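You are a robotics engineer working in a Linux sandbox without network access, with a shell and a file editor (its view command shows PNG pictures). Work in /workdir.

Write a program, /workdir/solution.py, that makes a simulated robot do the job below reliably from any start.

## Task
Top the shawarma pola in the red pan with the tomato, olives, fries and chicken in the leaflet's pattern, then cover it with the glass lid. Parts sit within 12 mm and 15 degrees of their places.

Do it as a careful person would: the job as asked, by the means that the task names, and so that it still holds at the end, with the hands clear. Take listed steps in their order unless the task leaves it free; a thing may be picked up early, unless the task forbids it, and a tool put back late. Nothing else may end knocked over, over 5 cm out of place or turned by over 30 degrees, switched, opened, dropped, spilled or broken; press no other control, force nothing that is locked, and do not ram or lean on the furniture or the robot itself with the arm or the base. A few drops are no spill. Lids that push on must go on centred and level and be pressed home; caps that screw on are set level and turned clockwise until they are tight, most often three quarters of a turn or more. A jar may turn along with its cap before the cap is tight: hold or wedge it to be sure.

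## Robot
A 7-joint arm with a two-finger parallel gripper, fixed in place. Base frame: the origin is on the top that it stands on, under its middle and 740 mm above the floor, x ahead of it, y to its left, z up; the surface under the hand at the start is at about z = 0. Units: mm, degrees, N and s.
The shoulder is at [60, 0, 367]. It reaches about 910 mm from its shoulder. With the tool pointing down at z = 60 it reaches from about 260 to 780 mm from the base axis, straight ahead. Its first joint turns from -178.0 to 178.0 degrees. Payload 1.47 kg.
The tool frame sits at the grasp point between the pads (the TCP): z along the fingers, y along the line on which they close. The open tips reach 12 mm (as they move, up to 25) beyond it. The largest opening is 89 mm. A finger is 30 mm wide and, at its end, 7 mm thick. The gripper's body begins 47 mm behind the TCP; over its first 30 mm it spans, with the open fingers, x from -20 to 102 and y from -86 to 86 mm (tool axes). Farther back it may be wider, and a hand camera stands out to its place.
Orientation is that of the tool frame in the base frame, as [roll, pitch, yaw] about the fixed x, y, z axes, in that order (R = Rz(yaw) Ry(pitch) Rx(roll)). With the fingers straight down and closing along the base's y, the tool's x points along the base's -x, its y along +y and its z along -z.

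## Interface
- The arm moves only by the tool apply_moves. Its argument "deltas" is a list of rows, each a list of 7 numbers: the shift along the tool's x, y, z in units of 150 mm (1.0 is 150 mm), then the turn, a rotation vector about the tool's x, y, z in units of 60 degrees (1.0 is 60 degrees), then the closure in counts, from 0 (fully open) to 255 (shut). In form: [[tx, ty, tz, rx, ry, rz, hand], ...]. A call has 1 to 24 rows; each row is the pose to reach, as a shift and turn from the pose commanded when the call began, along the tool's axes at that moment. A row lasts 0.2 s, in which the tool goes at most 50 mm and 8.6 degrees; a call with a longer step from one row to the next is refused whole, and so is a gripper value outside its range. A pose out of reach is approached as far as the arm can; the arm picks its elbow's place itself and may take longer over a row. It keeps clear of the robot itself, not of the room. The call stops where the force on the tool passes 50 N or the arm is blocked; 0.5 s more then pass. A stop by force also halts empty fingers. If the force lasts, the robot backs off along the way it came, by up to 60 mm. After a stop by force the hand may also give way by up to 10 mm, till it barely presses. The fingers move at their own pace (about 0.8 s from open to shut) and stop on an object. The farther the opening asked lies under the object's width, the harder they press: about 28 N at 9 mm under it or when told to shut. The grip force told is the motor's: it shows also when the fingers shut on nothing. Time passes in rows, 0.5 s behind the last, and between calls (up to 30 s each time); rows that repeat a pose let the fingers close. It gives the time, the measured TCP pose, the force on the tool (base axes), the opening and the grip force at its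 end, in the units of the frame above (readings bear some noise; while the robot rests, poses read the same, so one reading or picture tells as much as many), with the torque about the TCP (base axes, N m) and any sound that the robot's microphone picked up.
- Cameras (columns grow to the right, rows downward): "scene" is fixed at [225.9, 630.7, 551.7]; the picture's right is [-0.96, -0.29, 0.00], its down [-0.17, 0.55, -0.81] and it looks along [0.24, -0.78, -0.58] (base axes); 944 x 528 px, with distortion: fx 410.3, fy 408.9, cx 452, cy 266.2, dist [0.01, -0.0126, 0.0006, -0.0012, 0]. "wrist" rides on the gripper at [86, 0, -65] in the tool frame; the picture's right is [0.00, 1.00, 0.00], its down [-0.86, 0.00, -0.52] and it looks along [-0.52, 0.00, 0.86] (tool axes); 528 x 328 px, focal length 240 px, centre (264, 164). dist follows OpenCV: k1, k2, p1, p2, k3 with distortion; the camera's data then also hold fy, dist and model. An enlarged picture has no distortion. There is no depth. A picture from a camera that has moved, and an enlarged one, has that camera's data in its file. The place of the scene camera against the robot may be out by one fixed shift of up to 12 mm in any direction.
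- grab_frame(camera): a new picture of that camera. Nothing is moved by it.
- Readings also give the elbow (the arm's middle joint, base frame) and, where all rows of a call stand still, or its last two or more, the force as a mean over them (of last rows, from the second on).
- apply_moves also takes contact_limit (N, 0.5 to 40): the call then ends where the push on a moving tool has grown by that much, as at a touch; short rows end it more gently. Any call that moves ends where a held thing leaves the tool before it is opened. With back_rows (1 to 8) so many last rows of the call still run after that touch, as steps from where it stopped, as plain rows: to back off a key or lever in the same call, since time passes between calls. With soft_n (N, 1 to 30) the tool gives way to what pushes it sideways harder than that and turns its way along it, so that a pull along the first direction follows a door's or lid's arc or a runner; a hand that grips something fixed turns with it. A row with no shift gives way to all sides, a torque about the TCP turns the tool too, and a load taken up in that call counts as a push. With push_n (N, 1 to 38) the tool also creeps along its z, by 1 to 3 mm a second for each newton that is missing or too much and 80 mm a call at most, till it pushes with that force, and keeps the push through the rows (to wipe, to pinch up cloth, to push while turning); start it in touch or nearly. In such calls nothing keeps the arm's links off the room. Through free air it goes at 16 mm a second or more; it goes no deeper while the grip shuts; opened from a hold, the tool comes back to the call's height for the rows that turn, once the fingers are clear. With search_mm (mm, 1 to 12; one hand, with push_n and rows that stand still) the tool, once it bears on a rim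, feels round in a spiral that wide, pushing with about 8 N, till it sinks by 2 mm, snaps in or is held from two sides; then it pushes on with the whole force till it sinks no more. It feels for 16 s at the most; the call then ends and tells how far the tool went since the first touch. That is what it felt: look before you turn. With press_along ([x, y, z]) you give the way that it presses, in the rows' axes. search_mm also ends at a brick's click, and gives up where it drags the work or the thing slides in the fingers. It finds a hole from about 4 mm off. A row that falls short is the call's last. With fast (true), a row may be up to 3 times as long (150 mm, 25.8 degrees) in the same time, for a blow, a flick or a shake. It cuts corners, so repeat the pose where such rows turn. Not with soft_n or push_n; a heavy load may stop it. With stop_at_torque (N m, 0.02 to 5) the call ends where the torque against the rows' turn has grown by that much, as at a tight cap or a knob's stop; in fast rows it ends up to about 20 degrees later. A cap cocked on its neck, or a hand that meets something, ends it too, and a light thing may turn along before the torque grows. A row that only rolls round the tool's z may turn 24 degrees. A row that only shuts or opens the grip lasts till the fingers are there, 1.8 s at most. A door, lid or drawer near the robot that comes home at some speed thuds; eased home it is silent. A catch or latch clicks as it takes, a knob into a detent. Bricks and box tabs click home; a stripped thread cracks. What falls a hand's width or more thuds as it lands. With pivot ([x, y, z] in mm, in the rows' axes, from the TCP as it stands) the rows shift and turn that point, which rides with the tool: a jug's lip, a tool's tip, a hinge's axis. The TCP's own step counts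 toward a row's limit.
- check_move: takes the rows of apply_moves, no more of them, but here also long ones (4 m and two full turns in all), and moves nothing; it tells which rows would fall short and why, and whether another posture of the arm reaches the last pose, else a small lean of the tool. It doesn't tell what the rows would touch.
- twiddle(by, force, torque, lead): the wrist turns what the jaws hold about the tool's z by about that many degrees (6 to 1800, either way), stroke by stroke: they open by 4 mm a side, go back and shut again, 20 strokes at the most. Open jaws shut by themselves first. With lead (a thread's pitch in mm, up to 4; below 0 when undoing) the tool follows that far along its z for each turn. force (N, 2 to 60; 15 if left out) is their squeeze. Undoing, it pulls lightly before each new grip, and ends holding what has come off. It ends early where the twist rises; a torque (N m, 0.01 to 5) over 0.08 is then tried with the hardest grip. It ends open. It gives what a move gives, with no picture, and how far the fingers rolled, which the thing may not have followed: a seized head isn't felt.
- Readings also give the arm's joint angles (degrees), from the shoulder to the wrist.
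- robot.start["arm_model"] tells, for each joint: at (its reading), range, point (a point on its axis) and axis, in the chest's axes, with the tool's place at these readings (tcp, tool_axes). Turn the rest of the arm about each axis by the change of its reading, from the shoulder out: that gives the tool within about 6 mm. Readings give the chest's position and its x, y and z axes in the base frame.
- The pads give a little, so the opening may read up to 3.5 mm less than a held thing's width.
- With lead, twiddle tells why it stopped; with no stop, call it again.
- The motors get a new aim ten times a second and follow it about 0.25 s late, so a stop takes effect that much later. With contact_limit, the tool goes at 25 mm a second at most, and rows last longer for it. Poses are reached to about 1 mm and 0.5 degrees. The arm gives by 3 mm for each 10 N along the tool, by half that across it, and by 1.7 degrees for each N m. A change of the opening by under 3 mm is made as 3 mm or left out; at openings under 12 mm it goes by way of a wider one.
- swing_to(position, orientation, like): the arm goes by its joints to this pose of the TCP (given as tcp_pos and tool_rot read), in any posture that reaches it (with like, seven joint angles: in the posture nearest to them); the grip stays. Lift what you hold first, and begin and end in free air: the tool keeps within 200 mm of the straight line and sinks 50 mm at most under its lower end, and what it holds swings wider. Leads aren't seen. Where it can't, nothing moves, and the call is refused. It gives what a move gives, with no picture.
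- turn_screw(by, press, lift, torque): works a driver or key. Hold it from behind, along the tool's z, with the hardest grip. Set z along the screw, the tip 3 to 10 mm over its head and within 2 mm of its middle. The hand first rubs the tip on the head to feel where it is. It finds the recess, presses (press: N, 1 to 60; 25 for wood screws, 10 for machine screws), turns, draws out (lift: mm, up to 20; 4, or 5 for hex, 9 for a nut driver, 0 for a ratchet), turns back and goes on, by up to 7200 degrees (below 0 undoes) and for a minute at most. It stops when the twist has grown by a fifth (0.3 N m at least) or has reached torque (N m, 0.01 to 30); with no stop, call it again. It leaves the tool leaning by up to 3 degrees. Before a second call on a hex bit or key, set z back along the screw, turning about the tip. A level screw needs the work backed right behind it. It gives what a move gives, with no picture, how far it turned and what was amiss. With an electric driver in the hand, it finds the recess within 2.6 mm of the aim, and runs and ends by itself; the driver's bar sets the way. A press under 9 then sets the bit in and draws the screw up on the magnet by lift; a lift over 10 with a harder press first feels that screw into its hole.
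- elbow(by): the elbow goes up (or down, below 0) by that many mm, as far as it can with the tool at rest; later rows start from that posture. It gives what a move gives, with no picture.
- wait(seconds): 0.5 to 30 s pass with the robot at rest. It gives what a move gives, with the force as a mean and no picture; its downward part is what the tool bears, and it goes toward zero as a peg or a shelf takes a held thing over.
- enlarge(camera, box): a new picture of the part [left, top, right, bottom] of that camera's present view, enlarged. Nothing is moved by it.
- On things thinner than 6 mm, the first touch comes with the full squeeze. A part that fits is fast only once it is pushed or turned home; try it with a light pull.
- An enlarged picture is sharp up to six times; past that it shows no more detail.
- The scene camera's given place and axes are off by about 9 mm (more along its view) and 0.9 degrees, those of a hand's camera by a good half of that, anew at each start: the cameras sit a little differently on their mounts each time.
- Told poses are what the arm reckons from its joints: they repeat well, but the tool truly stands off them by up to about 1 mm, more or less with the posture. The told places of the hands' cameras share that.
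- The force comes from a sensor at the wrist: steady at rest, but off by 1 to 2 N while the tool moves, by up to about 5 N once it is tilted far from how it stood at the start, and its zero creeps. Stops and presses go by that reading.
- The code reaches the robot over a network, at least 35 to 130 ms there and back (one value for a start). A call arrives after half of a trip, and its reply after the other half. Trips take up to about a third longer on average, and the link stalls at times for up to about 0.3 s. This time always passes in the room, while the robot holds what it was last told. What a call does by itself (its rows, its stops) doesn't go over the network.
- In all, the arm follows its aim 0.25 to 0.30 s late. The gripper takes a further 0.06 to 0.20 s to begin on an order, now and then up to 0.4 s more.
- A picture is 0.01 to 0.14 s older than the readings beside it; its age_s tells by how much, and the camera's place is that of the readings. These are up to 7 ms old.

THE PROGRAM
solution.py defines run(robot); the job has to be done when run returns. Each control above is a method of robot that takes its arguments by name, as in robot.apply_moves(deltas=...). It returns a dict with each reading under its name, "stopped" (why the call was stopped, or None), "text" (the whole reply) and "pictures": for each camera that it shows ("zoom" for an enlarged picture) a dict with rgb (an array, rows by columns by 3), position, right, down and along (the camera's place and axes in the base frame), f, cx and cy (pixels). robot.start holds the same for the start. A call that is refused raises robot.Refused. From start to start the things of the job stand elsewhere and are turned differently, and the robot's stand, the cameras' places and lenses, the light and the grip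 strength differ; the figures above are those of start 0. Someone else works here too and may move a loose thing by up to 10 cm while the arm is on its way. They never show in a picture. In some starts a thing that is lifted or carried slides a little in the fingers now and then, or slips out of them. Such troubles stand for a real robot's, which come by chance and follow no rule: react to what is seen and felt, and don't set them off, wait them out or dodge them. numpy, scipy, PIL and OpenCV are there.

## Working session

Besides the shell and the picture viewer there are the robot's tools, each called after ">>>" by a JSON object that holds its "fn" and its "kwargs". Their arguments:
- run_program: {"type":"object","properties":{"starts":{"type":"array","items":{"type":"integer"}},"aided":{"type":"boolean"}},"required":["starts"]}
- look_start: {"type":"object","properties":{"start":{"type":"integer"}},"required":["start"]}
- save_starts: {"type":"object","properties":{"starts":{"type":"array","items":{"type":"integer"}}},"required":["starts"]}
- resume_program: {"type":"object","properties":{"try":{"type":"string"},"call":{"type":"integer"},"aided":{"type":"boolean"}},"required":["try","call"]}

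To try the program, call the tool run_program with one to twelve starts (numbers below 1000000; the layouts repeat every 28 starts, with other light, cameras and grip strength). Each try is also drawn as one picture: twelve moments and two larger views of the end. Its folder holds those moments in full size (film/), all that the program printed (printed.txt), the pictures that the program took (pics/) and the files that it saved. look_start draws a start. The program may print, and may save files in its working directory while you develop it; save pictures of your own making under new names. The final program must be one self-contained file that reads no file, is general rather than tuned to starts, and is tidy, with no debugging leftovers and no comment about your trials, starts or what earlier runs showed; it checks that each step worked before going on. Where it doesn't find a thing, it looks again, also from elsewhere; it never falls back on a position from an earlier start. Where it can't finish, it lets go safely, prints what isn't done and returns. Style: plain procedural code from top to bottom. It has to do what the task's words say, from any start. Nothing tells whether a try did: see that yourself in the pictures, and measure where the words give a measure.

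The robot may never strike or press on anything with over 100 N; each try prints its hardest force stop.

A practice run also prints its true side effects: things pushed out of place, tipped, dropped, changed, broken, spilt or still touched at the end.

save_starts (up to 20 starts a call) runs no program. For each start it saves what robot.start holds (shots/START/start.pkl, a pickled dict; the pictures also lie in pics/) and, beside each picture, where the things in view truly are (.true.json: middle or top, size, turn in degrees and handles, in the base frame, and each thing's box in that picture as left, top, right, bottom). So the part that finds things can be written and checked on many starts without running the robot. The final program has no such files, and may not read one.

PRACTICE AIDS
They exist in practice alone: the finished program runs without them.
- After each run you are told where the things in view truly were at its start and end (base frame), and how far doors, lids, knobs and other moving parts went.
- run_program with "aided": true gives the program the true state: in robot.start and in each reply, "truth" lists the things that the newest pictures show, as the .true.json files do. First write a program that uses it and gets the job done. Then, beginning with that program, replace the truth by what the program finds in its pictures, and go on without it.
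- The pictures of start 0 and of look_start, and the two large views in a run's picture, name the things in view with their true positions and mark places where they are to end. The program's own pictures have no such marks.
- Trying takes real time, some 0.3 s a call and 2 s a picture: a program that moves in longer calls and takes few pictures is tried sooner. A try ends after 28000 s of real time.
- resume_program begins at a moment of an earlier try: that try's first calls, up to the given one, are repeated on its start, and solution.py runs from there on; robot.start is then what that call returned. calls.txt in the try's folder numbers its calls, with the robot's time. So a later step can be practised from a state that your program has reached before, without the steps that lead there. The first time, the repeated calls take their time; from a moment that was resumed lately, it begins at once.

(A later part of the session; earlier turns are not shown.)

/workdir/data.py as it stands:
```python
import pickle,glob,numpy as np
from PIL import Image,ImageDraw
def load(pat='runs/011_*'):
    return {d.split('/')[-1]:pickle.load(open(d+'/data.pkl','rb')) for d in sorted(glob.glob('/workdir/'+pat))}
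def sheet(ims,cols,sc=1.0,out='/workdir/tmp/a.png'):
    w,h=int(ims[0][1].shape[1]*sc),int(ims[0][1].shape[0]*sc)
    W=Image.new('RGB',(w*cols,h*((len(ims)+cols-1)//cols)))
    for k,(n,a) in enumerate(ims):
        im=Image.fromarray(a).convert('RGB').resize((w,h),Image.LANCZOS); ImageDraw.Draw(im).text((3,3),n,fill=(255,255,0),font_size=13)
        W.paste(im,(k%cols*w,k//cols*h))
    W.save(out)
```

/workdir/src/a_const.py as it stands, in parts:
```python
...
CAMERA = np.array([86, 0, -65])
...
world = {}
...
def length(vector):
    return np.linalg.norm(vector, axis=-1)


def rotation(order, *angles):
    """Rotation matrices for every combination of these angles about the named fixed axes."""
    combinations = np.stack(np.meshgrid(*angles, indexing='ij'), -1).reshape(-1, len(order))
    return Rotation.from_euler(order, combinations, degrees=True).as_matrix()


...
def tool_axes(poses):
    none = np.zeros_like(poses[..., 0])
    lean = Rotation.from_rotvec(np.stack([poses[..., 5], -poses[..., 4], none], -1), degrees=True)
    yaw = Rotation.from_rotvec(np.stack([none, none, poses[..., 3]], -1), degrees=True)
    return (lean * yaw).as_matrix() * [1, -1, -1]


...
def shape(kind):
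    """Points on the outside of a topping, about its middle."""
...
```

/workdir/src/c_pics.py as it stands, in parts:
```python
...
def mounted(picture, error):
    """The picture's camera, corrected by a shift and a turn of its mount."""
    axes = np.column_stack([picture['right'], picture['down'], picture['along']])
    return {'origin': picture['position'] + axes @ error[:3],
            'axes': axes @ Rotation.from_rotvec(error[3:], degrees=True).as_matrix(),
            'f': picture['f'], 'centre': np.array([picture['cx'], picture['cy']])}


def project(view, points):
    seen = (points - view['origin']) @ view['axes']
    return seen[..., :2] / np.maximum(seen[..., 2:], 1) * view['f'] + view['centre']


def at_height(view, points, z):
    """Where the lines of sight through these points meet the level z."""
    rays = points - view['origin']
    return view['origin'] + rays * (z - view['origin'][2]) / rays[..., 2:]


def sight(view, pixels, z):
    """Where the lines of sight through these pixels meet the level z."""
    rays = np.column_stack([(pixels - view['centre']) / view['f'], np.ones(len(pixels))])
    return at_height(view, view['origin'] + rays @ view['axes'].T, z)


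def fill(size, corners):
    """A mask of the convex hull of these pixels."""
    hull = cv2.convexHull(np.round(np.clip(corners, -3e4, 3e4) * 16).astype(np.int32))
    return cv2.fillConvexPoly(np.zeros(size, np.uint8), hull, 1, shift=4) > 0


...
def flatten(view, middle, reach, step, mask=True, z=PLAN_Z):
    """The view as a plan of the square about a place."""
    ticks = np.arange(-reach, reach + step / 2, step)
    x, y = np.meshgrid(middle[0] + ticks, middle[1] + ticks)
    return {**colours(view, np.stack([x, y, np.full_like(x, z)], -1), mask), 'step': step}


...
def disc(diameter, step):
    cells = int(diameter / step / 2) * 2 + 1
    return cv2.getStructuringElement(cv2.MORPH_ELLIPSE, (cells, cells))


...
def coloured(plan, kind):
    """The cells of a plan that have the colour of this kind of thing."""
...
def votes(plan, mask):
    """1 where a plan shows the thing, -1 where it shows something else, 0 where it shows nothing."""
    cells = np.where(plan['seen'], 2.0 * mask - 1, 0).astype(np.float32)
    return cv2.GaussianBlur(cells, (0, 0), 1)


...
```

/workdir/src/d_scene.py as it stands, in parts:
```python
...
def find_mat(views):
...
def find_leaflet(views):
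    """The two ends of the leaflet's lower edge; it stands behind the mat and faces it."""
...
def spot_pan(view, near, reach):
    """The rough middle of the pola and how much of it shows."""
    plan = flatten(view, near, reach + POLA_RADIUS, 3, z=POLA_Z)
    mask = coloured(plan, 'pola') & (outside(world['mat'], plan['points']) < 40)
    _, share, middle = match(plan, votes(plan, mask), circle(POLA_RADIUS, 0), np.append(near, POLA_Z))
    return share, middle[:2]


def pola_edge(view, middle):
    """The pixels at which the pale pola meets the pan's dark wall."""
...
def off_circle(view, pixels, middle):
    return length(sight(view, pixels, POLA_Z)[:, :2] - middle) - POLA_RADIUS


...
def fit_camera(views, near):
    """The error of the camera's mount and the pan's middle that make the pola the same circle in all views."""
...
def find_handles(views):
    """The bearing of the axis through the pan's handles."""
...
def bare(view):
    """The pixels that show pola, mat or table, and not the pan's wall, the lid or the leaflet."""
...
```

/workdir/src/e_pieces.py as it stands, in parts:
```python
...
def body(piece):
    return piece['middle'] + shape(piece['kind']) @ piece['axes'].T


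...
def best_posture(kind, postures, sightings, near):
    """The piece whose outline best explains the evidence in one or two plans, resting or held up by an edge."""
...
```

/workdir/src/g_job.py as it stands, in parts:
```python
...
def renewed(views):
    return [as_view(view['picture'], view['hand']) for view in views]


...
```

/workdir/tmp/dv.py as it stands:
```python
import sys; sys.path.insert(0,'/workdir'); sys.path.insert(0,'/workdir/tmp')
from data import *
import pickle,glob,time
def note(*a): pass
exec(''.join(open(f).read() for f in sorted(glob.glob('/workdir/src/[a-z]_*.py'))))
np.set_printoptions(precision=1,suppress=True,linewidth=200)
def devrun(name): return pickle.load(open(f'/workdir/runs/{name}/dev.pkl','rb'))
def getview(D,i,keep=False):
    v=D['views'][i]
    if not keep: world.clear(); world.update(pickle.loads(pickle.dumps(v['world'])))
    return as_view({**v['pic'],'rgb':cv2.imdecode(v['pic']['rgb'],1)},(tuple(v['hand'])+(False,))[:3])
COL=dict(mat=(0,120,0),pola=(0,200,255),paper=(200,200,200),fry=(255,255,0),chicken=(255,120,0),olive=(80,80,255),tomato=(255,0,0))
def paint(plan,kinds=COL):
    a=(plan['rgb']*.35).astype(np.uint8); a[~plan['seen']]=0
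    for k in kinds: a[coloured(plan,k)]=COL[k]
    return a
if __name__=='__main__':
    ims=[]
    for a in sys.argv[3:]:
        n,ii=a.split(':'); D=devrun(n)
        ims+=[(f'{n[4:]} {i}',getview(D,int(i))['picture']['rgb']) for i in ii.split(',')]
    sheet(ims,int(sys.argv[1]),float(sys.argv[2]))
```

View /workdir/tmp/a.png

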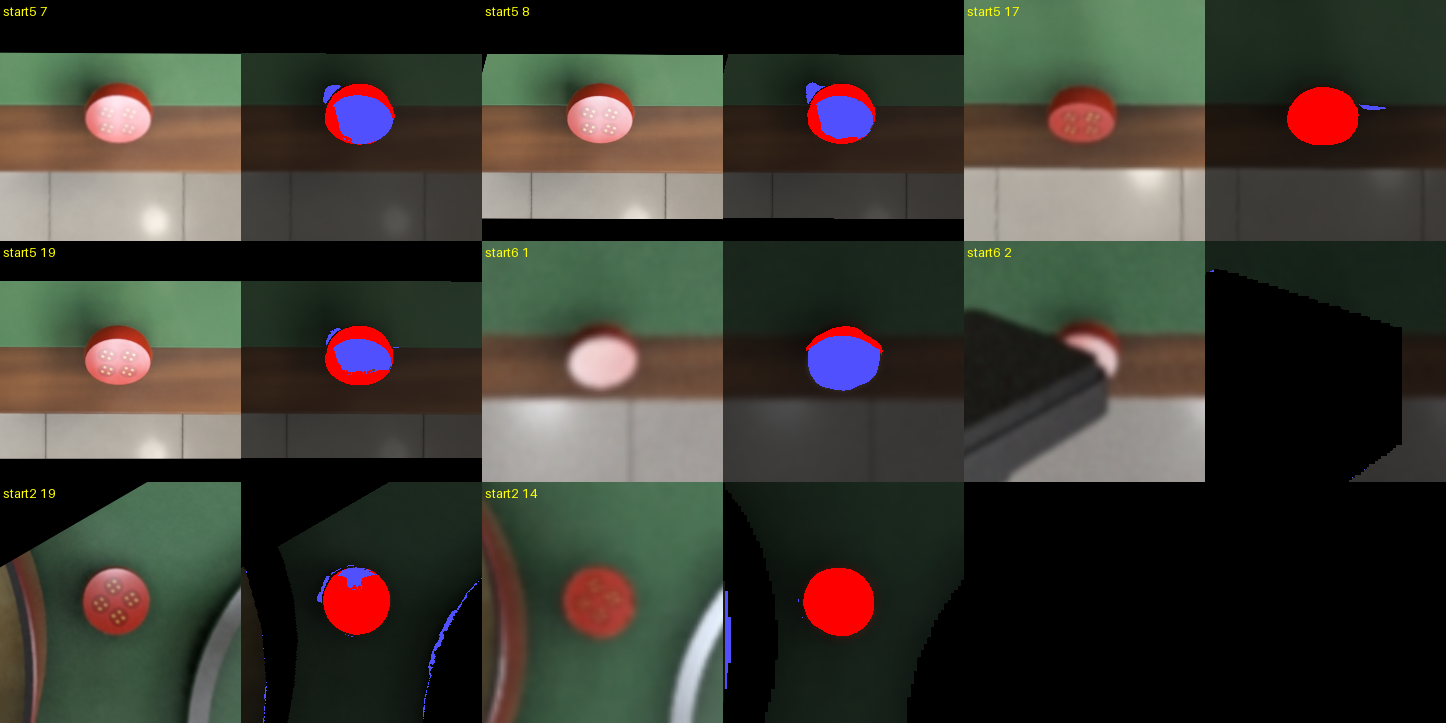

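```bash
cd /workdir; for s in 1 2 3 5 6 13 24 26; do grep "pan check" runs/019_start$s/log.txt | awk -v s=$s '$5>10{v[n++]=$6; if($6>2) b=b" t"$1":n"$5":"$6} END{asort(v); print s, n, "med",v[int(n/2)], "p90",v[int(n*.9)], b}' 2>/dev/null || python3 - $s <<'E'
import sys,re,numpy as np
s=sys.argv[1]; R=[(float(m[1]),int(m[2]),float(m[3])) for m in re.finditer(r'([\d.]+) c\d+ pan check (\d+) ([\d.]+)',open(f'/workdir/runs/019_start{s}/log.txt').read()) if int(m[2])>10]
v=np.array(R)[:,2]; print(s,len(v),np.percentile(v,[50,90]).round(2),[r for r in R if r[2]>2])
E
done; grep -h "truth err" runs/019_start2/log.txt | sed 's/  */ /g' | cut -c1-90 | head -30;  grep -A3 survey runs/019_start2/log.txt | sed 's/  */ /g' | cut -c1-420|head -3
```

```text
1 66 med 0.7 p90 1.46  t541.8:n11:3.37
2 60 med 1.43 p90 2.77  t71.8:n18:3.02 t324.0:n58:3.45 t355.7:n48:2.32 t359.5:n52:2.63 t373.9:n51:2.41 t432.1:n69:2.98 t446.9:n59:2.28 t488.2:n49:3.16 t579.9:n54:2.93 t594.6:n55:2.23 t596.8:n54:3.1 t634.1:n49:2.41 t650.2:n60:2.77 t688.0:n56:2.11
3 39 med 0.68 p90 1.15 
5 40 med 0.62 p90 0.96  t244.1:n15:8.52
6 37 med 0.57 p90 0.82 
13 38 med 0.6 p90 1.19 
24 45 med 0.52 p90 1.01 
26 60 med 0.98 p90 1.77  t158.2:n44:2.2 t575.8:n22:2.71
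 151.4 c118 truth err [ 174.7 -329. 9.5] yaw -51.0 err 51.0 tilt 37
 155.0 c122 truth err [ 3.3 -0.8 0. ] yaw -48.0 err 48.0 tilt 0
 173.6 c137 truth err [ 4. -0.8 0. ] yaw -46.0 err 46.0 tilt 0
 181.3 c145 truth err [ 1.6 0.6 -0.7] yaw -51.0 err -14.1 tilt 37
 209.6 c162 truth err [ 4. -0.7 0. ] yaw -70.0 err 70.0 tilt 0
 226.8 c177 truth err [ 4. -0.6 0. ] yaw -69.0 err 69.0 tilt 0
 230.7 c181 truth err [0.4 3. 0. ] yaw 0.0 err 0.0 tilt 0
 251.0 c196 truth err [2.3 1.9 0. ] yaw 1.0 err -1.0 tilt 0
 260.4 c204 truth err [ 1.9 -0.1 -0.8] yaw -167.0 err -28.2 tilt 43
 294.6 c219 truth err [ 3.8 -0.6 0. ] yaw -81.0 err 81.0 tilt 0
 298.8 c223 truth err [-300.7 138.6 -20. ] yaw -81.0 err 81.0 tilt 0
 335.9 c249 truth err [ 1.2 -3.7 0. ] yaw 1.0 err -1.0 tilt 0
 351.9 c264 truth err [ 2.9 -2.3 0. ] yaw -46.0 err 46.0 tilt 0
 353.7 c268 truth err [ 2.5 -2.3 0. ] yaw -81.0 err 81.0 tilt 0
 355.7 c272 truth err [ 3. -2.4 0. ] yaw 1.0 err -1.0 tilt 0
 357.5 c276 truth err [ 2.9 -2.3 0. ] yaw -69.0 err 69.0 tilt 0
 372.2 c289 truth err [ 1.4 -3.5 0. ] yaw -46.0 err 46.0 tilt 0
 373.9 c293 truth err [ 1.5 -3.2 0. ] yaw 1.0 err -1.0 tilt 0
 375.7 c297 truth err [ 1.5 -3.2 0. ] yaw -69.0 err 69.0 tilt 0
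 377.3 c301 truth err [ 1.2 -3.2 0. ] yaw -81.0 err 81.0 tilt 0
 380.3 c305 truth err [ -57.2 -191.2 -25.5] yaw -81.0 err 81.0 tilt 0
 384.1 c309 truth err [-331.7 186.1 -20. ] yaw -81.0 err 81.0 tilt 0
 445.0 c339 truth err [ 1.4 -3.7 0. ] yaw -46.0 err 46.0 tilt 0
 446.9 c343 truth err [ 1.4 -3.6 0. ] yaw 1.0 err -1.0 tilt 0
 448.6 c347 truth err [ 1.1 -3.3 0. ] yaw -69.0 err 69.0 tilt 0
 450.4 c351 truth err [ 0.8 -2.9 0. ] yaw -81.0 err 81.0 tilt 0
 453.2 c355 truth err [-184.8 151.2 -20. ] yaw -81.0 err 81.0 tilt 0
 485.7 c370 truth err [ -0. -111.7 -15.5] yaw -69.0 err 69.0 tilt 0
 500.2 c383 truth err [ 1.5 -3.6 0. ] yaw -46.0 err 46.0 tilt 0
 502.9 c387 truth err [ 1.5 -3.4 0. ] yaw -176.0 err -1.0 tilt 0
 68.2 c45 survey {'camera error': array([ 3.4, -4.1, 6.9, -0.4, -0. , -0.1]), 'white': array([4.7, 4.7, 4.7], dtype=float32), 'leaflet': array([[ 270.4, -325.4],
 [ 701.9, -321.7]]), 'lid': array([875.2, -44.2, 10. ]), 'missed': [], 'mat': {'middle': array([551.2, -96.2]), 'yaw': 90.0, 'half': array([172.2, 432.2]), 'top': 10, 'rounding': 0}, 'pan': array([552.5, -96.6]), 'handles': np.float64(90.5)}
 68.2 c45 map tom[711, -116, 15]0.84 oli[710, -107, 15]0.76 oli[710, -126, 15]0.63 oli[725, -117, 20]0.40 fry[223, -336, 6]0.86 fry[224, -232, 16]0.80 fry[224, -189, 16]0.81 fry[224, -147, 16]0.83 oli[611, -279, 10]0.54 oli[226, 0, 15]0.63 oli[320, 30, 15]0.68 oli[259, 31, 15]0.66 oli[194, 48, 15]0.68 oli[276, 74, 20]0.31 oli[398, 85, 10]0.46 fry[326, -188, 16]0.80 fry[326, -146, 16]0.78 chi[196, -94, 18]0.78 chi[270
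```

```bash
cd /workdir; python3 tmp/dv.py 3 .9 019_start2:0,1,2,3,4,5,13,16,34
```

```text
(no output)
```

View /workdir/tmp/a.png

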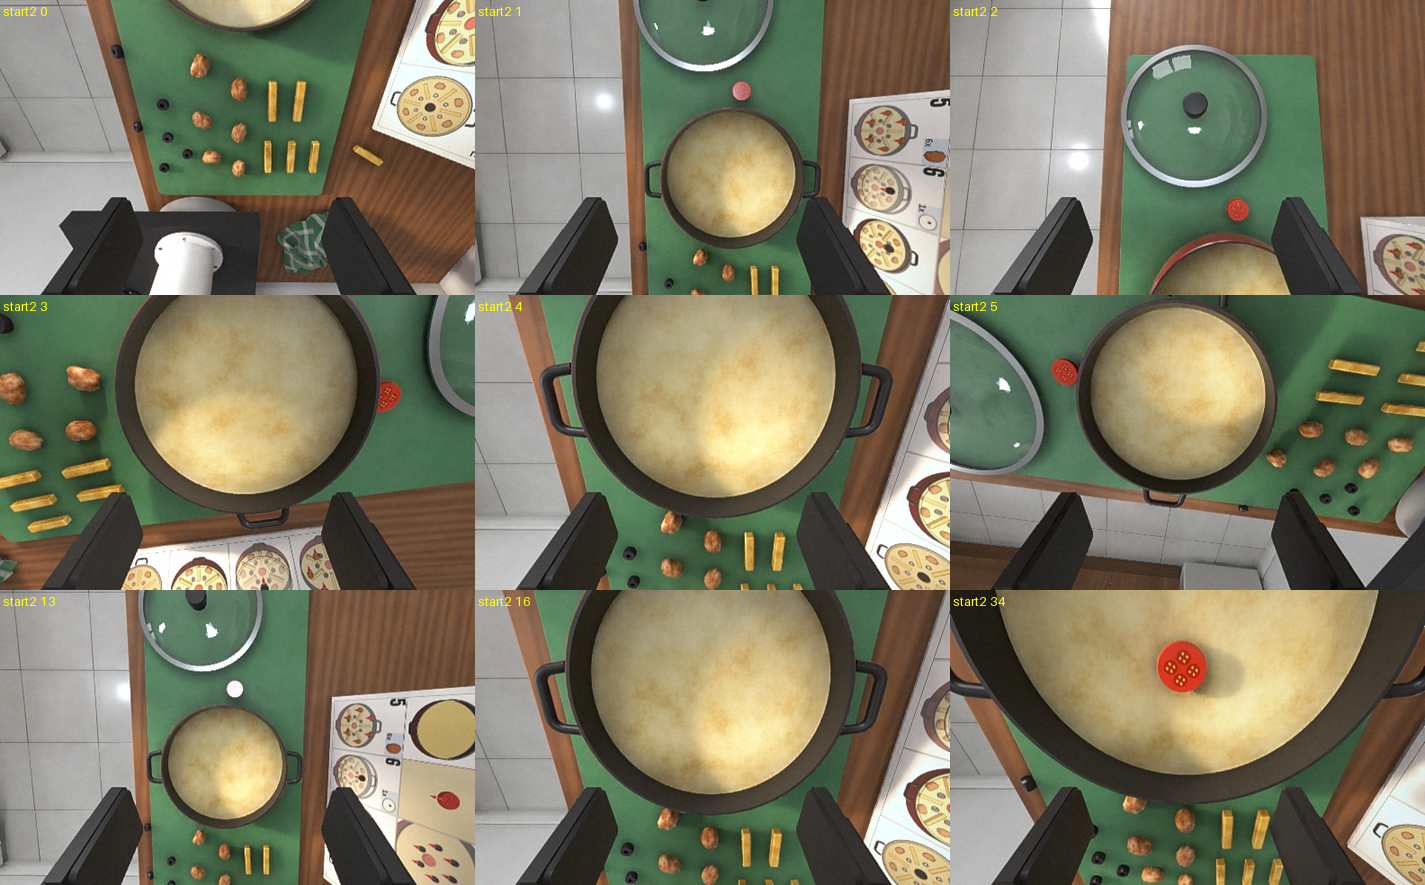

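```bash
cd /workdir; cat > tmp/c1.py <<'E'
from dv import *
import os
out={}
for s in (1,2,3,5,6,13,24,26):
    D=devrun(f'019_start{s}'); V=D['views']; first=next(i for i,v in enumerate(V) if 'handles' in v['world'] and v['world'].get('pieces')); getview(D,first); pan=world['pan'].copy(); err=world['camera error'].copy()
    E=[];Z=[];mv=[]
    for i,v in enumerate(V):
        if s==5 and v['t']>240: break
        pic={**v['pic'],'rgb':None}; w=v['hand'][0]
        mv.append(length(np.array(pic['position'])-w[:3]-tool_axes(w)@CAMERA))
        if v['pic']['f']<300 and length(np.array(pic['position'][:2])-pan)<200 and not(v['world']['lid'] is not None and v['world']['lid'][2]>20) and v['hand'][1]!=0:
            vv=getview(D,i,True); px=pola_edge(vv,pan)
            if len(px)>25: E.append((i,pic,px,v['hand']))
        if v['pic']['f']>300:
            vv=getview(D,i); c=sight(vv,np.array([[vv['rgb'].shape[1]/2,vv['rgb'].shape[0]/2]]),25)[0]
            T=[t for t in v['truth'] if t['name'][0] in 'fo' and t['tilt']%180<3 and length(np.array(t['centre'][:2])-c[:2])<12]
            if T:
                t=T[0]; k='fry' if t['name'][0]=='f' else 'olive'; p={'kind':k,'middle':np.array(t['centre']),'axes':rotation('z',t['yaw'])[0]}
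                plan=flatten(vv,at_height(vv,p['middle'],20),60,.5,bare(vv)); m=ndimage.binary_opening(coloured(plan,k),disc(3,.5))
                ar=fill(m.shape,(at_height(vv,body(p),20)[:,:2]-plan['points'][0,0,:2])/.5); f=best_posture(k,[p['axes']],[(plan,votes(plan,m&(ndimage.distance_transform_edt(~ar)<20)))],p['middle'])
                Z.append((pic,project(vv,f['middle'][None]),p['middle'],w))
            getview(D,first)
    out[s]=dict(E=E,Z=Z,pan=pan,err=err,first=first); print(s,len(E),len(Z),'moved since reading',np.percentile(mv,[50,90,100]).round(2),flush=True)
pickle.dump(out,open('tmp/calv.pkl','wb'))
E
time python3 tmp/c1.py
cat > tmp/c2.py <<'E'
from dv import *
np.set_printoptions(precision=2)
out=pickle.load(open('tmp/calv.pkl','rb'))
def fit(E,pan,R=False,ps=5,pr=.5):
    def m(g): return np.concatenate([off_circle(mounted(p,g[:6]),px,g[6:8])-(g[8] if R else 0) for _,p,px,_ in E]+[g[:3]/ps,g[3:6]/pr,g[8:]/3])
    f=least_squares(m,np.r_[np.zeros(6),pan,0],loss='soft_l1',f_scale=.3); return f.x,np.percentile(np.abs(f.fun),80)
def ev(Z,e):
    d=np.array([(sight(mounted(p,e),px,c[2])[0]-c)@tool_axes(w)[:,:2] for p,px,c,w in Z]); return np.r_[d.mean(0),d.std(0)]
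if __name__=='__main__':
  for s,o in out.items():
    print(s,'survey',o['err'],'->',ev(o['Z'],o['err']))
    for R in (0,1):
        g,r=fit(o['E'],o['pan'],R); print('   all',g,round(r,2),'->',ev(o['Z'],g[:6]))
E
python3 tmp/c2.py
```

```text
1 64 30 moved since reading [0.8 1.3 2. ]
2 93 35 moved since reading [0.7 1.2 2.4]
3 42 20 moved since reading [0.7 1.1 1.5]
5 11 1 moved since reading [0.5 0.9 2.5]
6 39 18 moved since reading [0.8 1.3 2.2]
13 39 23 moved since reading [0.7 1.1 1.9]
24 41 19 moved since reading [0.7 1.  1.5]
26 62 28 moved since reading [0.8 1.2 1.6]
1 survey [-4.99  1.95 -3.29 -0.61 -0.02 -0.26] -> [ 2.08 -0.9   1.04  0.75]
   all [ -4.23   4.3   -2.25  -0.26  -0.13  -0.48 554.34 -44.32   0.  ] 0.68 -> [ 0.53 -0.64  1.04  0.75]
   all [ -4.23   3.32  -1.27  -0.4   -0.13  -0.48 554.35 -44.32  -0.81] 0.59 -> [ 0.74 -0.69  1.04  0.76]
2 survey [ 3.37 -4.08  6.93 -0.36 -0.01 -0.13] -> [3.62 0.68 0.43 0.26]
   all [  2.62   0.22   7.84   0.14  -0.05   0.16 552.93 -95.43   0.  ] 0.63 -> [0.59 0.07 0.43 0.26]
   all [  2.82   0.05   8.7    0.14  -0.09   0.16 552.93 -95.45  -0.52] 0.57 -> [0.47 0.18 0.42 0.26]
3 survey [-1.97 -2.89  3.66  0.15  0.23 -0.14] -> [ 1.55 -0.11  0.45  0.31]
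   all [ -2.46  -0.96   4.64   0.47   0.26   0.03 553.37 -44.65   0.  ] 0.55 -> [ 0.27 -0.36  0.45  0.31]
   all [ -2.2   -1.59   5.63   0.38   0.21   0.06 553.28 -44.73  -0.8 ] 0.44 -> [ 0.31 -0.23  0.45  0.31]
5 survey [-4.5   3.16  4.03 -0.38  0.35 -0.18] -> [0.52 0.53 0.   0.  ]
   all [ -6.57   3.72   3.89  -0.33   0.65   0.25 552.15 -43.91   0.  ] 0.5 -> [ 0.17 -0.32  0.    0.  ]
   all [ -6.58   3.73   3.85  -0.33   0.65   0.25 552.14 -43.91   0.02] 0.5 -> [ 0.18 -0.32  0.    0.  ]
6 survey [-0.29  1.93  6.77 -0.29 -0.06 -0.06] -> [0.21 0.29 0.64 0.29]
   all [ -0.44   2.25   7.38  -0.2   -0.04   0.16 552.54 -45.33   0.  ] 0.46 -> [-0.05  0.39  0.64  0.29]
   all [ -0.37   1.74   8.1   -0.27  -0.06   0.15 552.5  -45.35  -0.59] 0.39 -> [0.01 0.41 0.64 0.29]
13 survey [-0.2   1.08  0.62  0.21  0.36 -0.44] -> [1.72 0.11 0.43 0.48]
   all [ -0.19   2.79   1.49   0.46   0.29  -0.52 557.27 -41.43   0.  ] 0.54 -> [ 0.5  -0.13  0.43  0.48]
   all [ -0.05   2.17   2.4    0.38   0.28  -0.52 557.27 -41.56  -0.69] 0.42 -> [ 0.58 -0.02  0.43  0.48]
24 survey [ 2.75 -3.06 -7.54 -0.42  0.11  0.42] -> [1.47 0.7  0.62 0.54]
   all [  2.54  -1.57  -6.73  -0.23   0.1    0.52 558.75 -45.21   0.  ] 0.55 -> [0.37 0.53 0.61 0.54]
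   all [  2.38  -2.1   -5.65  -0.29   0.13   0.53 558.7  -45.25  -0.78] 0.39 -> [0.39 0.48 0.61 0.54]
26 survey [ 2.08 -1.43 -3.54 -0.01  0.03  0.01] -> [0.62 1.08 0.7  1.21]
   all [  0.37   0.14  -2.24   0.17   0.23   0.43 551.33 -44.33   0.  ] 0.79 -> [-0.75  0.31  0.71  1.22]
   all [  0.18  -0.88  -1.12   0.02   0.26   0.46 551.27 -44.28  -0.92] 0.67 -> [-0.55  0.23  0.71  1.22]
real	0m13.226s
user	0m13.232s
sys	0m0.182s
```

```bash
cd /workdir; cat > tmp/c3.py <<'E'
from c2 import *
for s,o in out.items():
    if s==5: continue
    E=o['E']; S=[e for e in E if e[0]<o['first']][-4:]; rest=[e for e in E if e[0]>=o['first']]
    row=[]
    for n in (0,1,2,4,8,16,32):
        g,r=fit(S+rest[:n],o['pan']); row.append(ev(o['Z'],g[:6])[:2])
    print(s,*[f'{a:5.1f},{b:4.1f} |' for a,b in row])
    row=[]
    for n in (0,1,2,4,8,16,32):
        g,r=fit(S+rest[:n],o['pan'],1); row.append(ev(o['Z'],g[:6])[:2])
    print(' ',*[f'{a:5.1f},{b:4.1f} |' for a,b in row],g[8].round(2))
    # per view residual with final
    g,_=fit(E,o['pan'],1); 
    print('   per-view centre offsets',[ (e[0],least_squares(lambda c:off_circle(mounted(e[1],g[:6]),e[2],g[6:8]+c)-g[8],[0,0],loss='soft_l1',f_scale=.3).x.round(1).tolist()) for e in S])
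    print('   residual p50/p95/max of medians',np.percentile([np.median(np.abs(off_circle(mounted(e[1],g[:6]),e[2],g[6:8])-g[8])) for e in E],[50,95,100]))
E
python3 tmp/c3.py
```

```text
1   1.1, 0.0 |   1.3,-0.5 |   1.3,-0.6 |   1.3,-0.3 |   1.2,-0.5 |   0.9,-0.4 |   0.6,-0.6 |
    1.0, 0.0 |   1.0,-0.6 |   1.0,-0.6 |   1.1,-0.3 |   0.9,-0.4 |   0.8,-0.3 |   0.7,-0.5 | -0.74
   per-view centre offsets [(1, [0.5, -0.3]), (3, [-0.3, -0.6]), (4, [0.5, 0.0]), (5, [-0.0, -0.1])]
   residual p50/p95/max of medians [0.24 0.61 0.86]
2   0.9, 0.1 |   0.9, 0.3 |   0.9, 0.2 |   0.8, 0.3 |   0.6, 0.3 |   0.8, 0.4 |   0.7, 0.1 |
    1.0, 0.1 |   1.0, 0.3 |   1.0, 0.2 |   0.8, 0.3 |   0.5, 0.3 |   0.6, 0.3 |   0.6, 0.1 | -0.51
   per-view centre offsets [(13, [0.6, 0.1]), (15, [0.0, 0.1]), (16, [-0.0, 0.1]), (17, [-0.0, 0.1])]
   residual p50/p95/max of medians [0.21 0.83 1.53]
3   0.8, 0.3 |   1.0, 0.1 |   0.8, 0.2 |   0.8,-0.4 |   0.9,-0.6 |   0.5,-0.4 |   0.3,-0.4 |
    0.8, 0.2 |   0.8, 0.0 |   0.6, 0.2 |   0.5,-0.4 |   0.5,-0.6 |   0.3,-0.4 |   0.3,-0.4 | -0.82
   per-view centre offsets [(1, [0.6, 0.4]), (3, [-0.3, -0.3]), (4, [0.3, 0.2]), (5, [-0.3, -0.0])]
   residual p50/p95/max of medians [0.21 0.36 0.63]
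6  -0.1, 0.8 |  -0.0, 0.9 |   0.1, 0.4 |   0.4, 0.1 |   0.3, 0.3 |  -0.0, 0.4 |  -0.0, 0.4 |
   -0.2, 0.8 |   0.0, 0.9 |   0.1, 0.4 |   0.3, 0.1 |   0.1, 0.4 |  -0.1, 0.4 |  -0.0, 0.4 | -0.61
   per-view centre offsets [(1, [0.1, 0.1]), (3, [-0.1, -0.1]), (4, [0.2, 0.0]), (5, [-0.7, -0.3])]
   residual p50/p95/max of medians [0.19 0.31 0.58]
13   0.9,-0.1 |   1.1,-0.8 |   1.0,-0.8 |   0.9,-0.5 |   0.9,-0.3 |   0.7,-0.2 |   0.5,-0.1 |
    0.9,-0.2 |   1.0,-0.7 |   0.8,-0.7 |   0.7,-0.5 |   0.7,-0.3 |   0.6,-0.1 |   0.5,-0.1 | -0.68
   per-view centre offsets [(1, [0.4, 0.1]), (3, [-0.3, 0.1]), (4, [0.1, 0.1]), (5, [0.1, 0.2])]
   residual p50/p95/max of medians [0.19 0.4  0.62]
24   0.7, 0.6 |   1.0,-0.1 |   1.0,-0.0 |   0.7, 0.1 |   0.6, 0.4 |   0.6, 0.4 |   0.4, 0.5 |
    0.6, 0.5 |   0.7, 0.0 |   0.7, 0.1 |   0.4, 0.3 |   0.4, 0.5 |   0.4, 0.4 |   0.4, 0.4 | -0.81
   per-view centre offsets [(1, [0.3, 0.1]), (3, [-0.1, -0.0]), (4, [0.1, 0.0]), (5, [0.1, -0.1])]
   residual p50/p95/max of medians [0.18 0.37 0.45]
26  -0.3, 0.7 |   0.2,-0.3 |   0.2,-0.1 |   0.2, 0.1 |   0.1, 0.3 |  -0.1, 0.2 |  -0.5, 0.2 |
   -0.4, 0.7 |  -0.1, 0.0 |  -0.1, 0.1 |  -0.3, 0.3 |  -0.4, 0.3 |  -0.4, 0.1 |  -0.4, 0.1 | -0.98
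   per-view centre offsets [(1, [0.1, -0.0]), (3, [0.3, -0.5]), (4, [0.2, 0.1]), (5, [-0.2, -0.0])]
   residual p50/p95/max of medians [0.24 1.09 1.25]
```

```bash
cd /workdir; cat > tmp/c4.py <<'E'
from c2 import *
for s,b in ((2,0),(2,6),(2,12),(1,0),(13,0),(3,0)):
    D=devrun(f'019_start{s}'); getview(D,b+5); wide=[getview(D,b+i,True) for i in range(3)]; close=[getview(D,b+i,True) for i in range(3,6)]
    print(s,b,'err before',world['camera error'])
    near=max((spot_pan(v,world['mat']['middle'],350) for v in wide),key=lambda x:x[0])[1]; views=close+wide[1:2]
    print('  near',near,[spot_pan(v,near,40) for v in views][1])
    for it in range(3):
        f=fit_camera(views,near)
        if f is None: print('  None',[len(pola_edge(v,spot_pan(v,near,40)[1])) for v in views]); break
        world.update({'camera error':f[:6],'pan':f[6:]}); near=f[6:]; views=renewed(views); print('  ',f,ev(out[s]['Z'],f[:6])[:2],[len(pola_edge(v,spot_pan(v,near,40)[1])) for v in views])
    wide,close=renewed(wide),renewed(close); world['mat']=find_mat(wide+close); print('  ',find_handles(close+wide[1:2]),find_leaflet(wide+close))
E
python3 tmp/c4.py 2>&1 | tr -d '\n' | sed 's/err before/\nerr before/g; s/   \[/\n   [/g' | cut -c1-220
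```

```text
2 0 
err before [0. 0. 0. 0. 0. 0.]  near [542.15 -90.28] (np.float32(0.9970703), array([525.55, -88.88]))
   [ -0.17  -2.36   7.45  -0.12   0.5    0.99 552.5  -96.58] [ 2.5  -0.55] [79, 66, 120, 94]
   [  1.04  -3.85   7.33  -0.3    0.35   0.65 552.71 -96.94] [ 3.5  -0.03] [77, 62, 120, 96]
   [  0.92  -4.02   7.33  -0.32   0.37   0.65 552.71 -97.  ] [ 3.6  -0.09] [76, 64, 120, 96]   89.5 [[ 273.1  -320.74] [ 699.59 -324.46]]2 6 
err before [-0.17 -2.36  7.45 -0.12  0.5   0.99]  near [549.05 -98.39] (np.float32(0.9978876), array([529.45, -99.99]))  None [68, 65, 107, 67]   89.5 None2 12 
err before [-0.17 -2.36  7.45 -0.12  0.5   0.99]  near [545.55 -95.85] (np.float32(0.9956022), array([528.95, -97.45]))
   [  3.37  -4.08   6.93  -0.36  -0.01  -0.13 552.52 -96.62] [3.62 0.68] [70, 59, 109, 99]
   [  3.83  -4.11   6.95  -0.36  -0.07  -0.22 552.54 -96.66] [3.66 0.93] [70, 59, 109, 100]
   [  3.88  -4.06   6.97  -0.35  -0.08  -0.23 552.54 -96.64] [3.62 0.94] [70, 59, 109, 100]   90.5 [[ 270.42 -325.42] [ 704.41 -321.63]]1 0 
err before [0. 0. 0. 0. 0. 0.]  near [555.15 -49.6 ] (np.float32(0.9978114), array([538.55, -51.2 ]))
   [ -4.99   1.95  -3.29  -0.61  -0.02  -0.26 554.22 -44.43] [ 2.08 -0.9 ] [47, 43, 102, 110]
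   [ -5.68   2.5   -3.28  -0.54   0.08  -0.21 554.28 -44.51] [ 1.75 -1.27] [48, 43, 103, 110]
   [ -5.27   2.34  -3.33  -0.55   0.03  -0.32 554.32 -44.65] [ 1.9  -1.09] [48, 43, 103, 110]   90.0 [[ 308.32 -288.36] [ 737.41 -303.34]]13 0 
err before [0. 0. 0. 0. 0. 0.]  near [547.87 -36.4 ] (np.float32(0.99669737), array([531.27, -38.  ]))
   [ -0.2    1.08   0.62   0.21   0.36  -0.44 557.13 -41.74] [1.72 0.11] [61, 47, 120, 120]
   [ -0.48   1.08   0.7    0.2    0.39  -0.41 557.13 -41.71] [ 1.68 -0.04] [62, 48, 120, 120]
   [ -0.42   1.06   0.67   0.2    0.39  -0.41 557.13 -41.73] [ 1.7  -0.01] [62, 48, 120, 120]   90.0 [[ 318.76 -314.15] [ 743.63 -246.86]]3 0 
err before [0. 0. 0. 0. 0. 0.]  near [543.15 -42.1 ] (np.float32(0.99772483), array([526.55, -40.7 ]))
   [ -1.97  -2.89   3.66   0.15   0.23  -0.14 553.08 -44.78] [ 1.55 -0.11] [63, 61, 113, 109]
   [ -1.83  -2.97   3.42   0.15   0.22  -0.17 553.05 -44.83] [ 1.7  -0.03] [63, 57, 113, 109]
   [ -1.71  -2.86   3.54   0.16   0.19  -0.17 553.08 -44.78] [1.59 0.03] [63, 59, 113, 109]   90.5 [[ 286.28 -254.35] [ 712.93 -295.44]]
```

```bash
cd /workdir; cat > tmp/sh.sh <<'E'
#!/bin/bash
awk -v a=$2 -v b=$3 '$1>=a && $1<=b' /workdir/runs/$1/log.txt | grep -v "pan check\|zoom$" | sed 's/  */ /g; s/the force on the tool changed by as much a/TOUCH/' | cut -c1-${4:-190}
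E
chmod +x tmp/sh.sh; S=tmp/sh.sh; $S 019_start1 150 235; echo; $S 019_start1 565 600;  echo; $S 019_start13 50 70; echo; $S 019_start13 362 385
```

```text
 151.0 c123 view 36 [215.2 142.9 109. -90.1 -0.1 -15.2] 
 151.0 c124 examine olive [213.1 68.7 15. ] 0.0 tilt 0.0 share 0.88
 151.0 c124 truth err [-314.9 157.7 -20. ] yaw -70.0 err 70.0 tilt 0
 151.0 c124 misfit olive 0 26.98
 151.0 c125 plan 4.1 grasp [213.1 68.7 36.2 -90. 0. -0. ] 30 drop [529.2 -1.1 56.9 -90. 0. -0. ]
 159.1 c128 gripped 10.8 0.0
 160.3 c129 MISSED
 164.7 c132 home [ -5. -9. -2. 139. -0. 50. -6.]
 170.8 c135 view 38 [213.5 154.9 112.9 -90.1 0.2 0.2] 
 170.8 c136 examine olive [212.5 106.1 15. ] 0.0 tilt 0.0 share 0.86
 170.8 c136 truth err [-315.5 195.1 -20. ] yaw -70.0 err 70.0 tilt 0
 170.8 c136 misfit olive 0 27.86
 170.8 c137 short row 4 (row 4: the arm would meet the robot's body; short by 9.0 mm and 0.0 degrees; another posture of the arm
 170.8 c138 short row 4 (row 4: the arm would meet the robot's body; short by 23.0 mm and 0.0 degrees; another posture of the ar
 170.8 c139 short row 4 (row 4: the arm would meet the robot's body; short by 23.0 mm and 0.0 degrees; another posture of the ar
 170.8 c140 short row 4 (row 4: the arm would meet the robot's body; short by 20.0 mm and 0.0 degrees; another posture of the ar
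 170.8 c141 short row 4 (row 4: the arm would meet the robot's body; short by 23.0 mm and 0.0 degrees; another posture of the ar
 170.8 c142 short row 4 (row 4: the arm would meet the robot's body; short by 9.0 mm and 0.0 degrees; another posture of the arm
 170.8 c143 short row 4 (row 4: the arm would meet the robot's body; short by 23.0 mm and 0.0 degrees; another posture of the ar
 170.8 c144 short row 4 (row 4: the arm would meet the robot's body; short by 23.0 mm and 0.0 degrees; another posture of the ar
 170.8 c145 short row 4 (row 4: the arm would meet the robot's body; short by 20.0 mm and 0.0 degrees; another posture of the ar
 170.8 c146 short row 4 (row 4: the arm would meet the robot's body; short by 23.0 mm and 0.0 degrees; another posture of the ar
 170.8 c146 NO PLAN
 174.7 c149 view 40 [266.3 144.3 112. -89.9 0.1 0. ] 
 174.7 c150 examine olive [267. 94.1 15. ] 0.0 tilt 0.0 share 0.86
 174.7 c150 truth err [-261. 183.1 -20. ] yaw -70.0 err 70.0 tilt 0
 174.7 c150 misfit olive 0 23.25
 174.7 c151 plan 4.1 grasp [267. 94.1 36.2 -45. 0. 0. ] 30 drop [529.2 -1.1 56.9 -45. 0. 0. ]
 183.7 c154 gripped 17.1 16.6
 187.4 c158 view 42 [528.8 -2.5 108.6 -45.1 0.1 0.1] 
 190.6 c159 lowered 0.2 17.1 16.6
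 194.2 c164 view 43 [486.3 23.1 131.4 -30. 0.2 -0.2] 
 194.2 c165 examine olive [529.8 0.3 35. ] 0.0 tilt 0.0 share 0.82
 194.2 c165 truth err [-48.2 -0.7 0. ] yaw 166.0 err 14.0 tilt 0
 194.2 c165 misfit olive 0 0.12
 198.5 c168 view 45 [ 223.6 30.7 109.5 -120. -7.6 -12.9] 
 198.5 c169 examine olive [245.8 -89. 19.5] 54.0 tilt 90.0 share 0.05
 198.5 c169 truth err [-282.2 0. -15.5] yaw -70.0 err -56.0 tilt 0
 201.8 c172 view 47 [213.6 155.8 112. -89.9 -0. 0.1] 
 201.8 c173 examine olive [212.1 106. 15. ] 0.0 tilt 0.0 share 0.86
 201.8 c173 truth err [-315.9 195. -20. ] yaw -70.0 err 70.0 tilt 0
 201.8 c173 misfit olive 1 27.38
 201.8 c174 plan 4.3 grasp [212.1 106. 36.2 -90. 0. -0. ] 30 drop [504.2 -44.4 56.9 -90. 0. -0. ]
 207.1 c176 move to [212.1 106. 36.2 -90. 0. 0. ] off [ 0.1 -0.1 25.3 0.1 -0.1 -0. ] F [-0.3, -0.1, 0.6] J [63.7, 6.3, -45.5, 179.7, -48.8, -6.0, 156.9]
 207.1 c176 MISSED
 211.6 c179 home [ -6. -10. -1. 139. -0. 50. -6.]
 217.8 c182 view 49 [211.3 154.1 113.1 -89.7 0.2 0.1] 
 217.8 c183 examine olive [212.5 106.1 15. ] 0.0 tilt 0.0 share 0.85
 217.8 c183 truth err [-315.5 195.1 -20. ] yaw -70.0 err 70.0 tilt 0
 217.8 c183 misfit olive 1 27.36
 217.8 c184 plan 6.2 grasp [212.5 106.1 36.2 -30. 0. 0. ] 30 drop [504.2 -44.4 56.9 -30. 0. 0. ]
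 228.1 c187 gripped 17.1 16.5
 231.8 c191 view 51 [504. -45.3 107.3 -30.2 -0.3 -0.1] 
 234.8 c192 lowered 0.5 17.1 16.8

 566.0 c451 view 117 [424.9 -44.5 166.6 0. 0. -0.2] 
 567.7 c454 view 118 [460.8 31.4 131.9 0. 0. -0.2] 
 567.7 c455 examine chicken [510.4 31.2 37.8] 30.0 tilt 0.0 share 0.91
 567.7 c455 truth err [ 2.4 1.2 -0.2] yaw -150.0 err 0.0 tilt 0
 567.7 c455 misfit chicken 0 0.06
 569.8 c458 view 120 [550.8 31.2 131.4 0. 0.1 0.2] 
 569.8 c459 examine chicken [599.6 31.7 37.8] 150.0 tilt 0.0 share 0.85
 569.8 c459 truth err [ 2.6 0.7 -0.2] yaw -31.0 err 1.0 tilt 0
 569.8 c459 misfit chicken 5 0.07
 572.4 c462 view 122 [ 461.6 -119.9 132.4 0.1 -0. 0. ] 
 572.4 c463 examine chicken [ 511.7 -120.4 37.8] 162.0 tilt 0.0 share 0.88
 572.4 c463 truth err [ 3.7 0.6 -0.2] yaw -32.0 err 14.0 tilt 0
 572.4 c463 misfit chicken 2 0.8
 572.4 c464 plan 31.9 grasp [ 517.3 -119.5 58.7 -18. -2.2 -6.7] 29 drop [ 516.4 -120.8 59.4 -30. -3.5 -6.1]
 578.8 c466 move stopped in row 6: TOUCH to [ 517.3 -119.5 58.7 -18. -2.2 -6.7] off [ 1.1 0.4 2. -0. 0.3 0.1] F [-0.7, 0.1, 0.6] J [-4.6, 30.9, -8.1, 126.5, -6.6, 23.5, 12.5]
 580.6 c467 gripped 22.8 27.7
 583.1 c471 view 124 [ 518.3 -118.5 108. -29.9 -3.3 -6.2] 
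 586.2 c472 lowered 1.1 22.8 27.0
 589.9 c477 view 125 [468.2 -94.9 131.8 -30. 0.2 -0.5] 
 589.9 c478 examine chicken [ 509.6 -119.9 37.8] 138.0 tilt 0.0 share 0.88
 589.9 c478 truth err [ 2.6 0.1 -0.2] yaw -43.0 err 1.0 tilt 0
 589.9 c478 misfit chicken 2 0.8
 589.9 c479 plan 34.0 grasp [ 507.6 -114.7 58.7 -42. -4.7 -5.2] 29 drop [ 507.7 -115.8 59.4 -30. -3.5 -6.1]
 596.1 c481 move stopped in row 6: TOUCH to [ 507.6 -114.7 58.7 -42. -4.7 -5.2] off [ 0.8 1. 2.1 -0.2 -0.4 -0. ] F [-0.8, -0.1, 0.9] J [-1.3, 31.0, -10.6, 125.6, -1.3, 27.9, 32.7]
 598.3 c482 gripped 21.7 26.8

 51.6 c39 view 12 [419.4 124.9 112.6 -90.1 0. 0.2] 
 51.6 c40 examine olive [417.5 72.6 15. ] 0.0 tilt 0.0 share 0.8
 51.6 c40 truth err [ 0.5 -1.4 0. ] yaw 0.0 err 0.0 tilt 0
 51.6 c40 misfit olive 3 18.99
 51.6 c41 plan 3.6 grasp [417.5 72.6 36.2 -90. 0. -0. ] 30 drop [582.1 -85. 56.9 -90. 0. -0. ]
 59.0 c44 gripped 11.2 0.1
 60.3 c45 MISSED
 64.3 c49 view 14 [759.7 -14. 112.2 -30.1 -0. 0.1] 
 64.3 c50 examine olive [837.1 -23.3 19.5] 108.0 tilt 90.0 share 0.04
 64.3 c50 truth err [473.1 -34.3 4.5] yaw -1.0 err -71.0 tilt 0
 67.8 c53 view 16 [280.7 64.9 110.8 -30.1 0.1 0.1] 
 67.8 c54 examine olive [325.7 41.5 15. ] 0.0 tilt 0.0 share 0.77
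 67.8 c54 truth err [ 1.7 -0.5 0. ] yaw 53.0 err -53.0 tilt 0
 67.8 c54 misfit olive 4 24.46
 67.8 c55 plan 1.3 grasp [325.7 41.5 36.2 -15. 0. 0. ] 30 drop [607.1 -41.7 56.9 -15. 0. 0. ]

 368.9 c309 gripped 11.5 15.9
 372.2 c312 move stopped in row 5: the held thing left the tool; the commande to [493.9 -78.2 108. 30. 0. 0. ] off [-113.8 -55.4 -0.9 -13.6 -0.4 -0.1] F [-0.4, 0.2, 0.3] J [3.4, 7.3, -24.3, 
 372.2 c312 LOST [ 380.1 -133.6 107.1 16.4 -0.4 -0.1]
 374.7 c315 view 85 [ 346.7 -134.2 184.7 0.1 -0.1 -0.1] 
 376.6 c318 view 86 [ 261.3 -167.4 111.5 0.2 -0.1 -0. ] 
 376.6 c319 examine fry [ 311.3 -170.5 16. ] 9.0 tilt 0.0 share 0.87
 376.6 c319 truth err [ 2.3 -0.5 0. ] yaw -173.0 err 2.0 tilt 0
 376.6 c319 misfit fry 2 17.46
 376.6 c320 plan 4.1 grasp [ 306.4 -171.3 36.4 9. 0. 0. ] 23 drop [493.9 -78.2 57.1 30. 0. 0. ]
 383.9 c323 gripped 11.5 17.3
```

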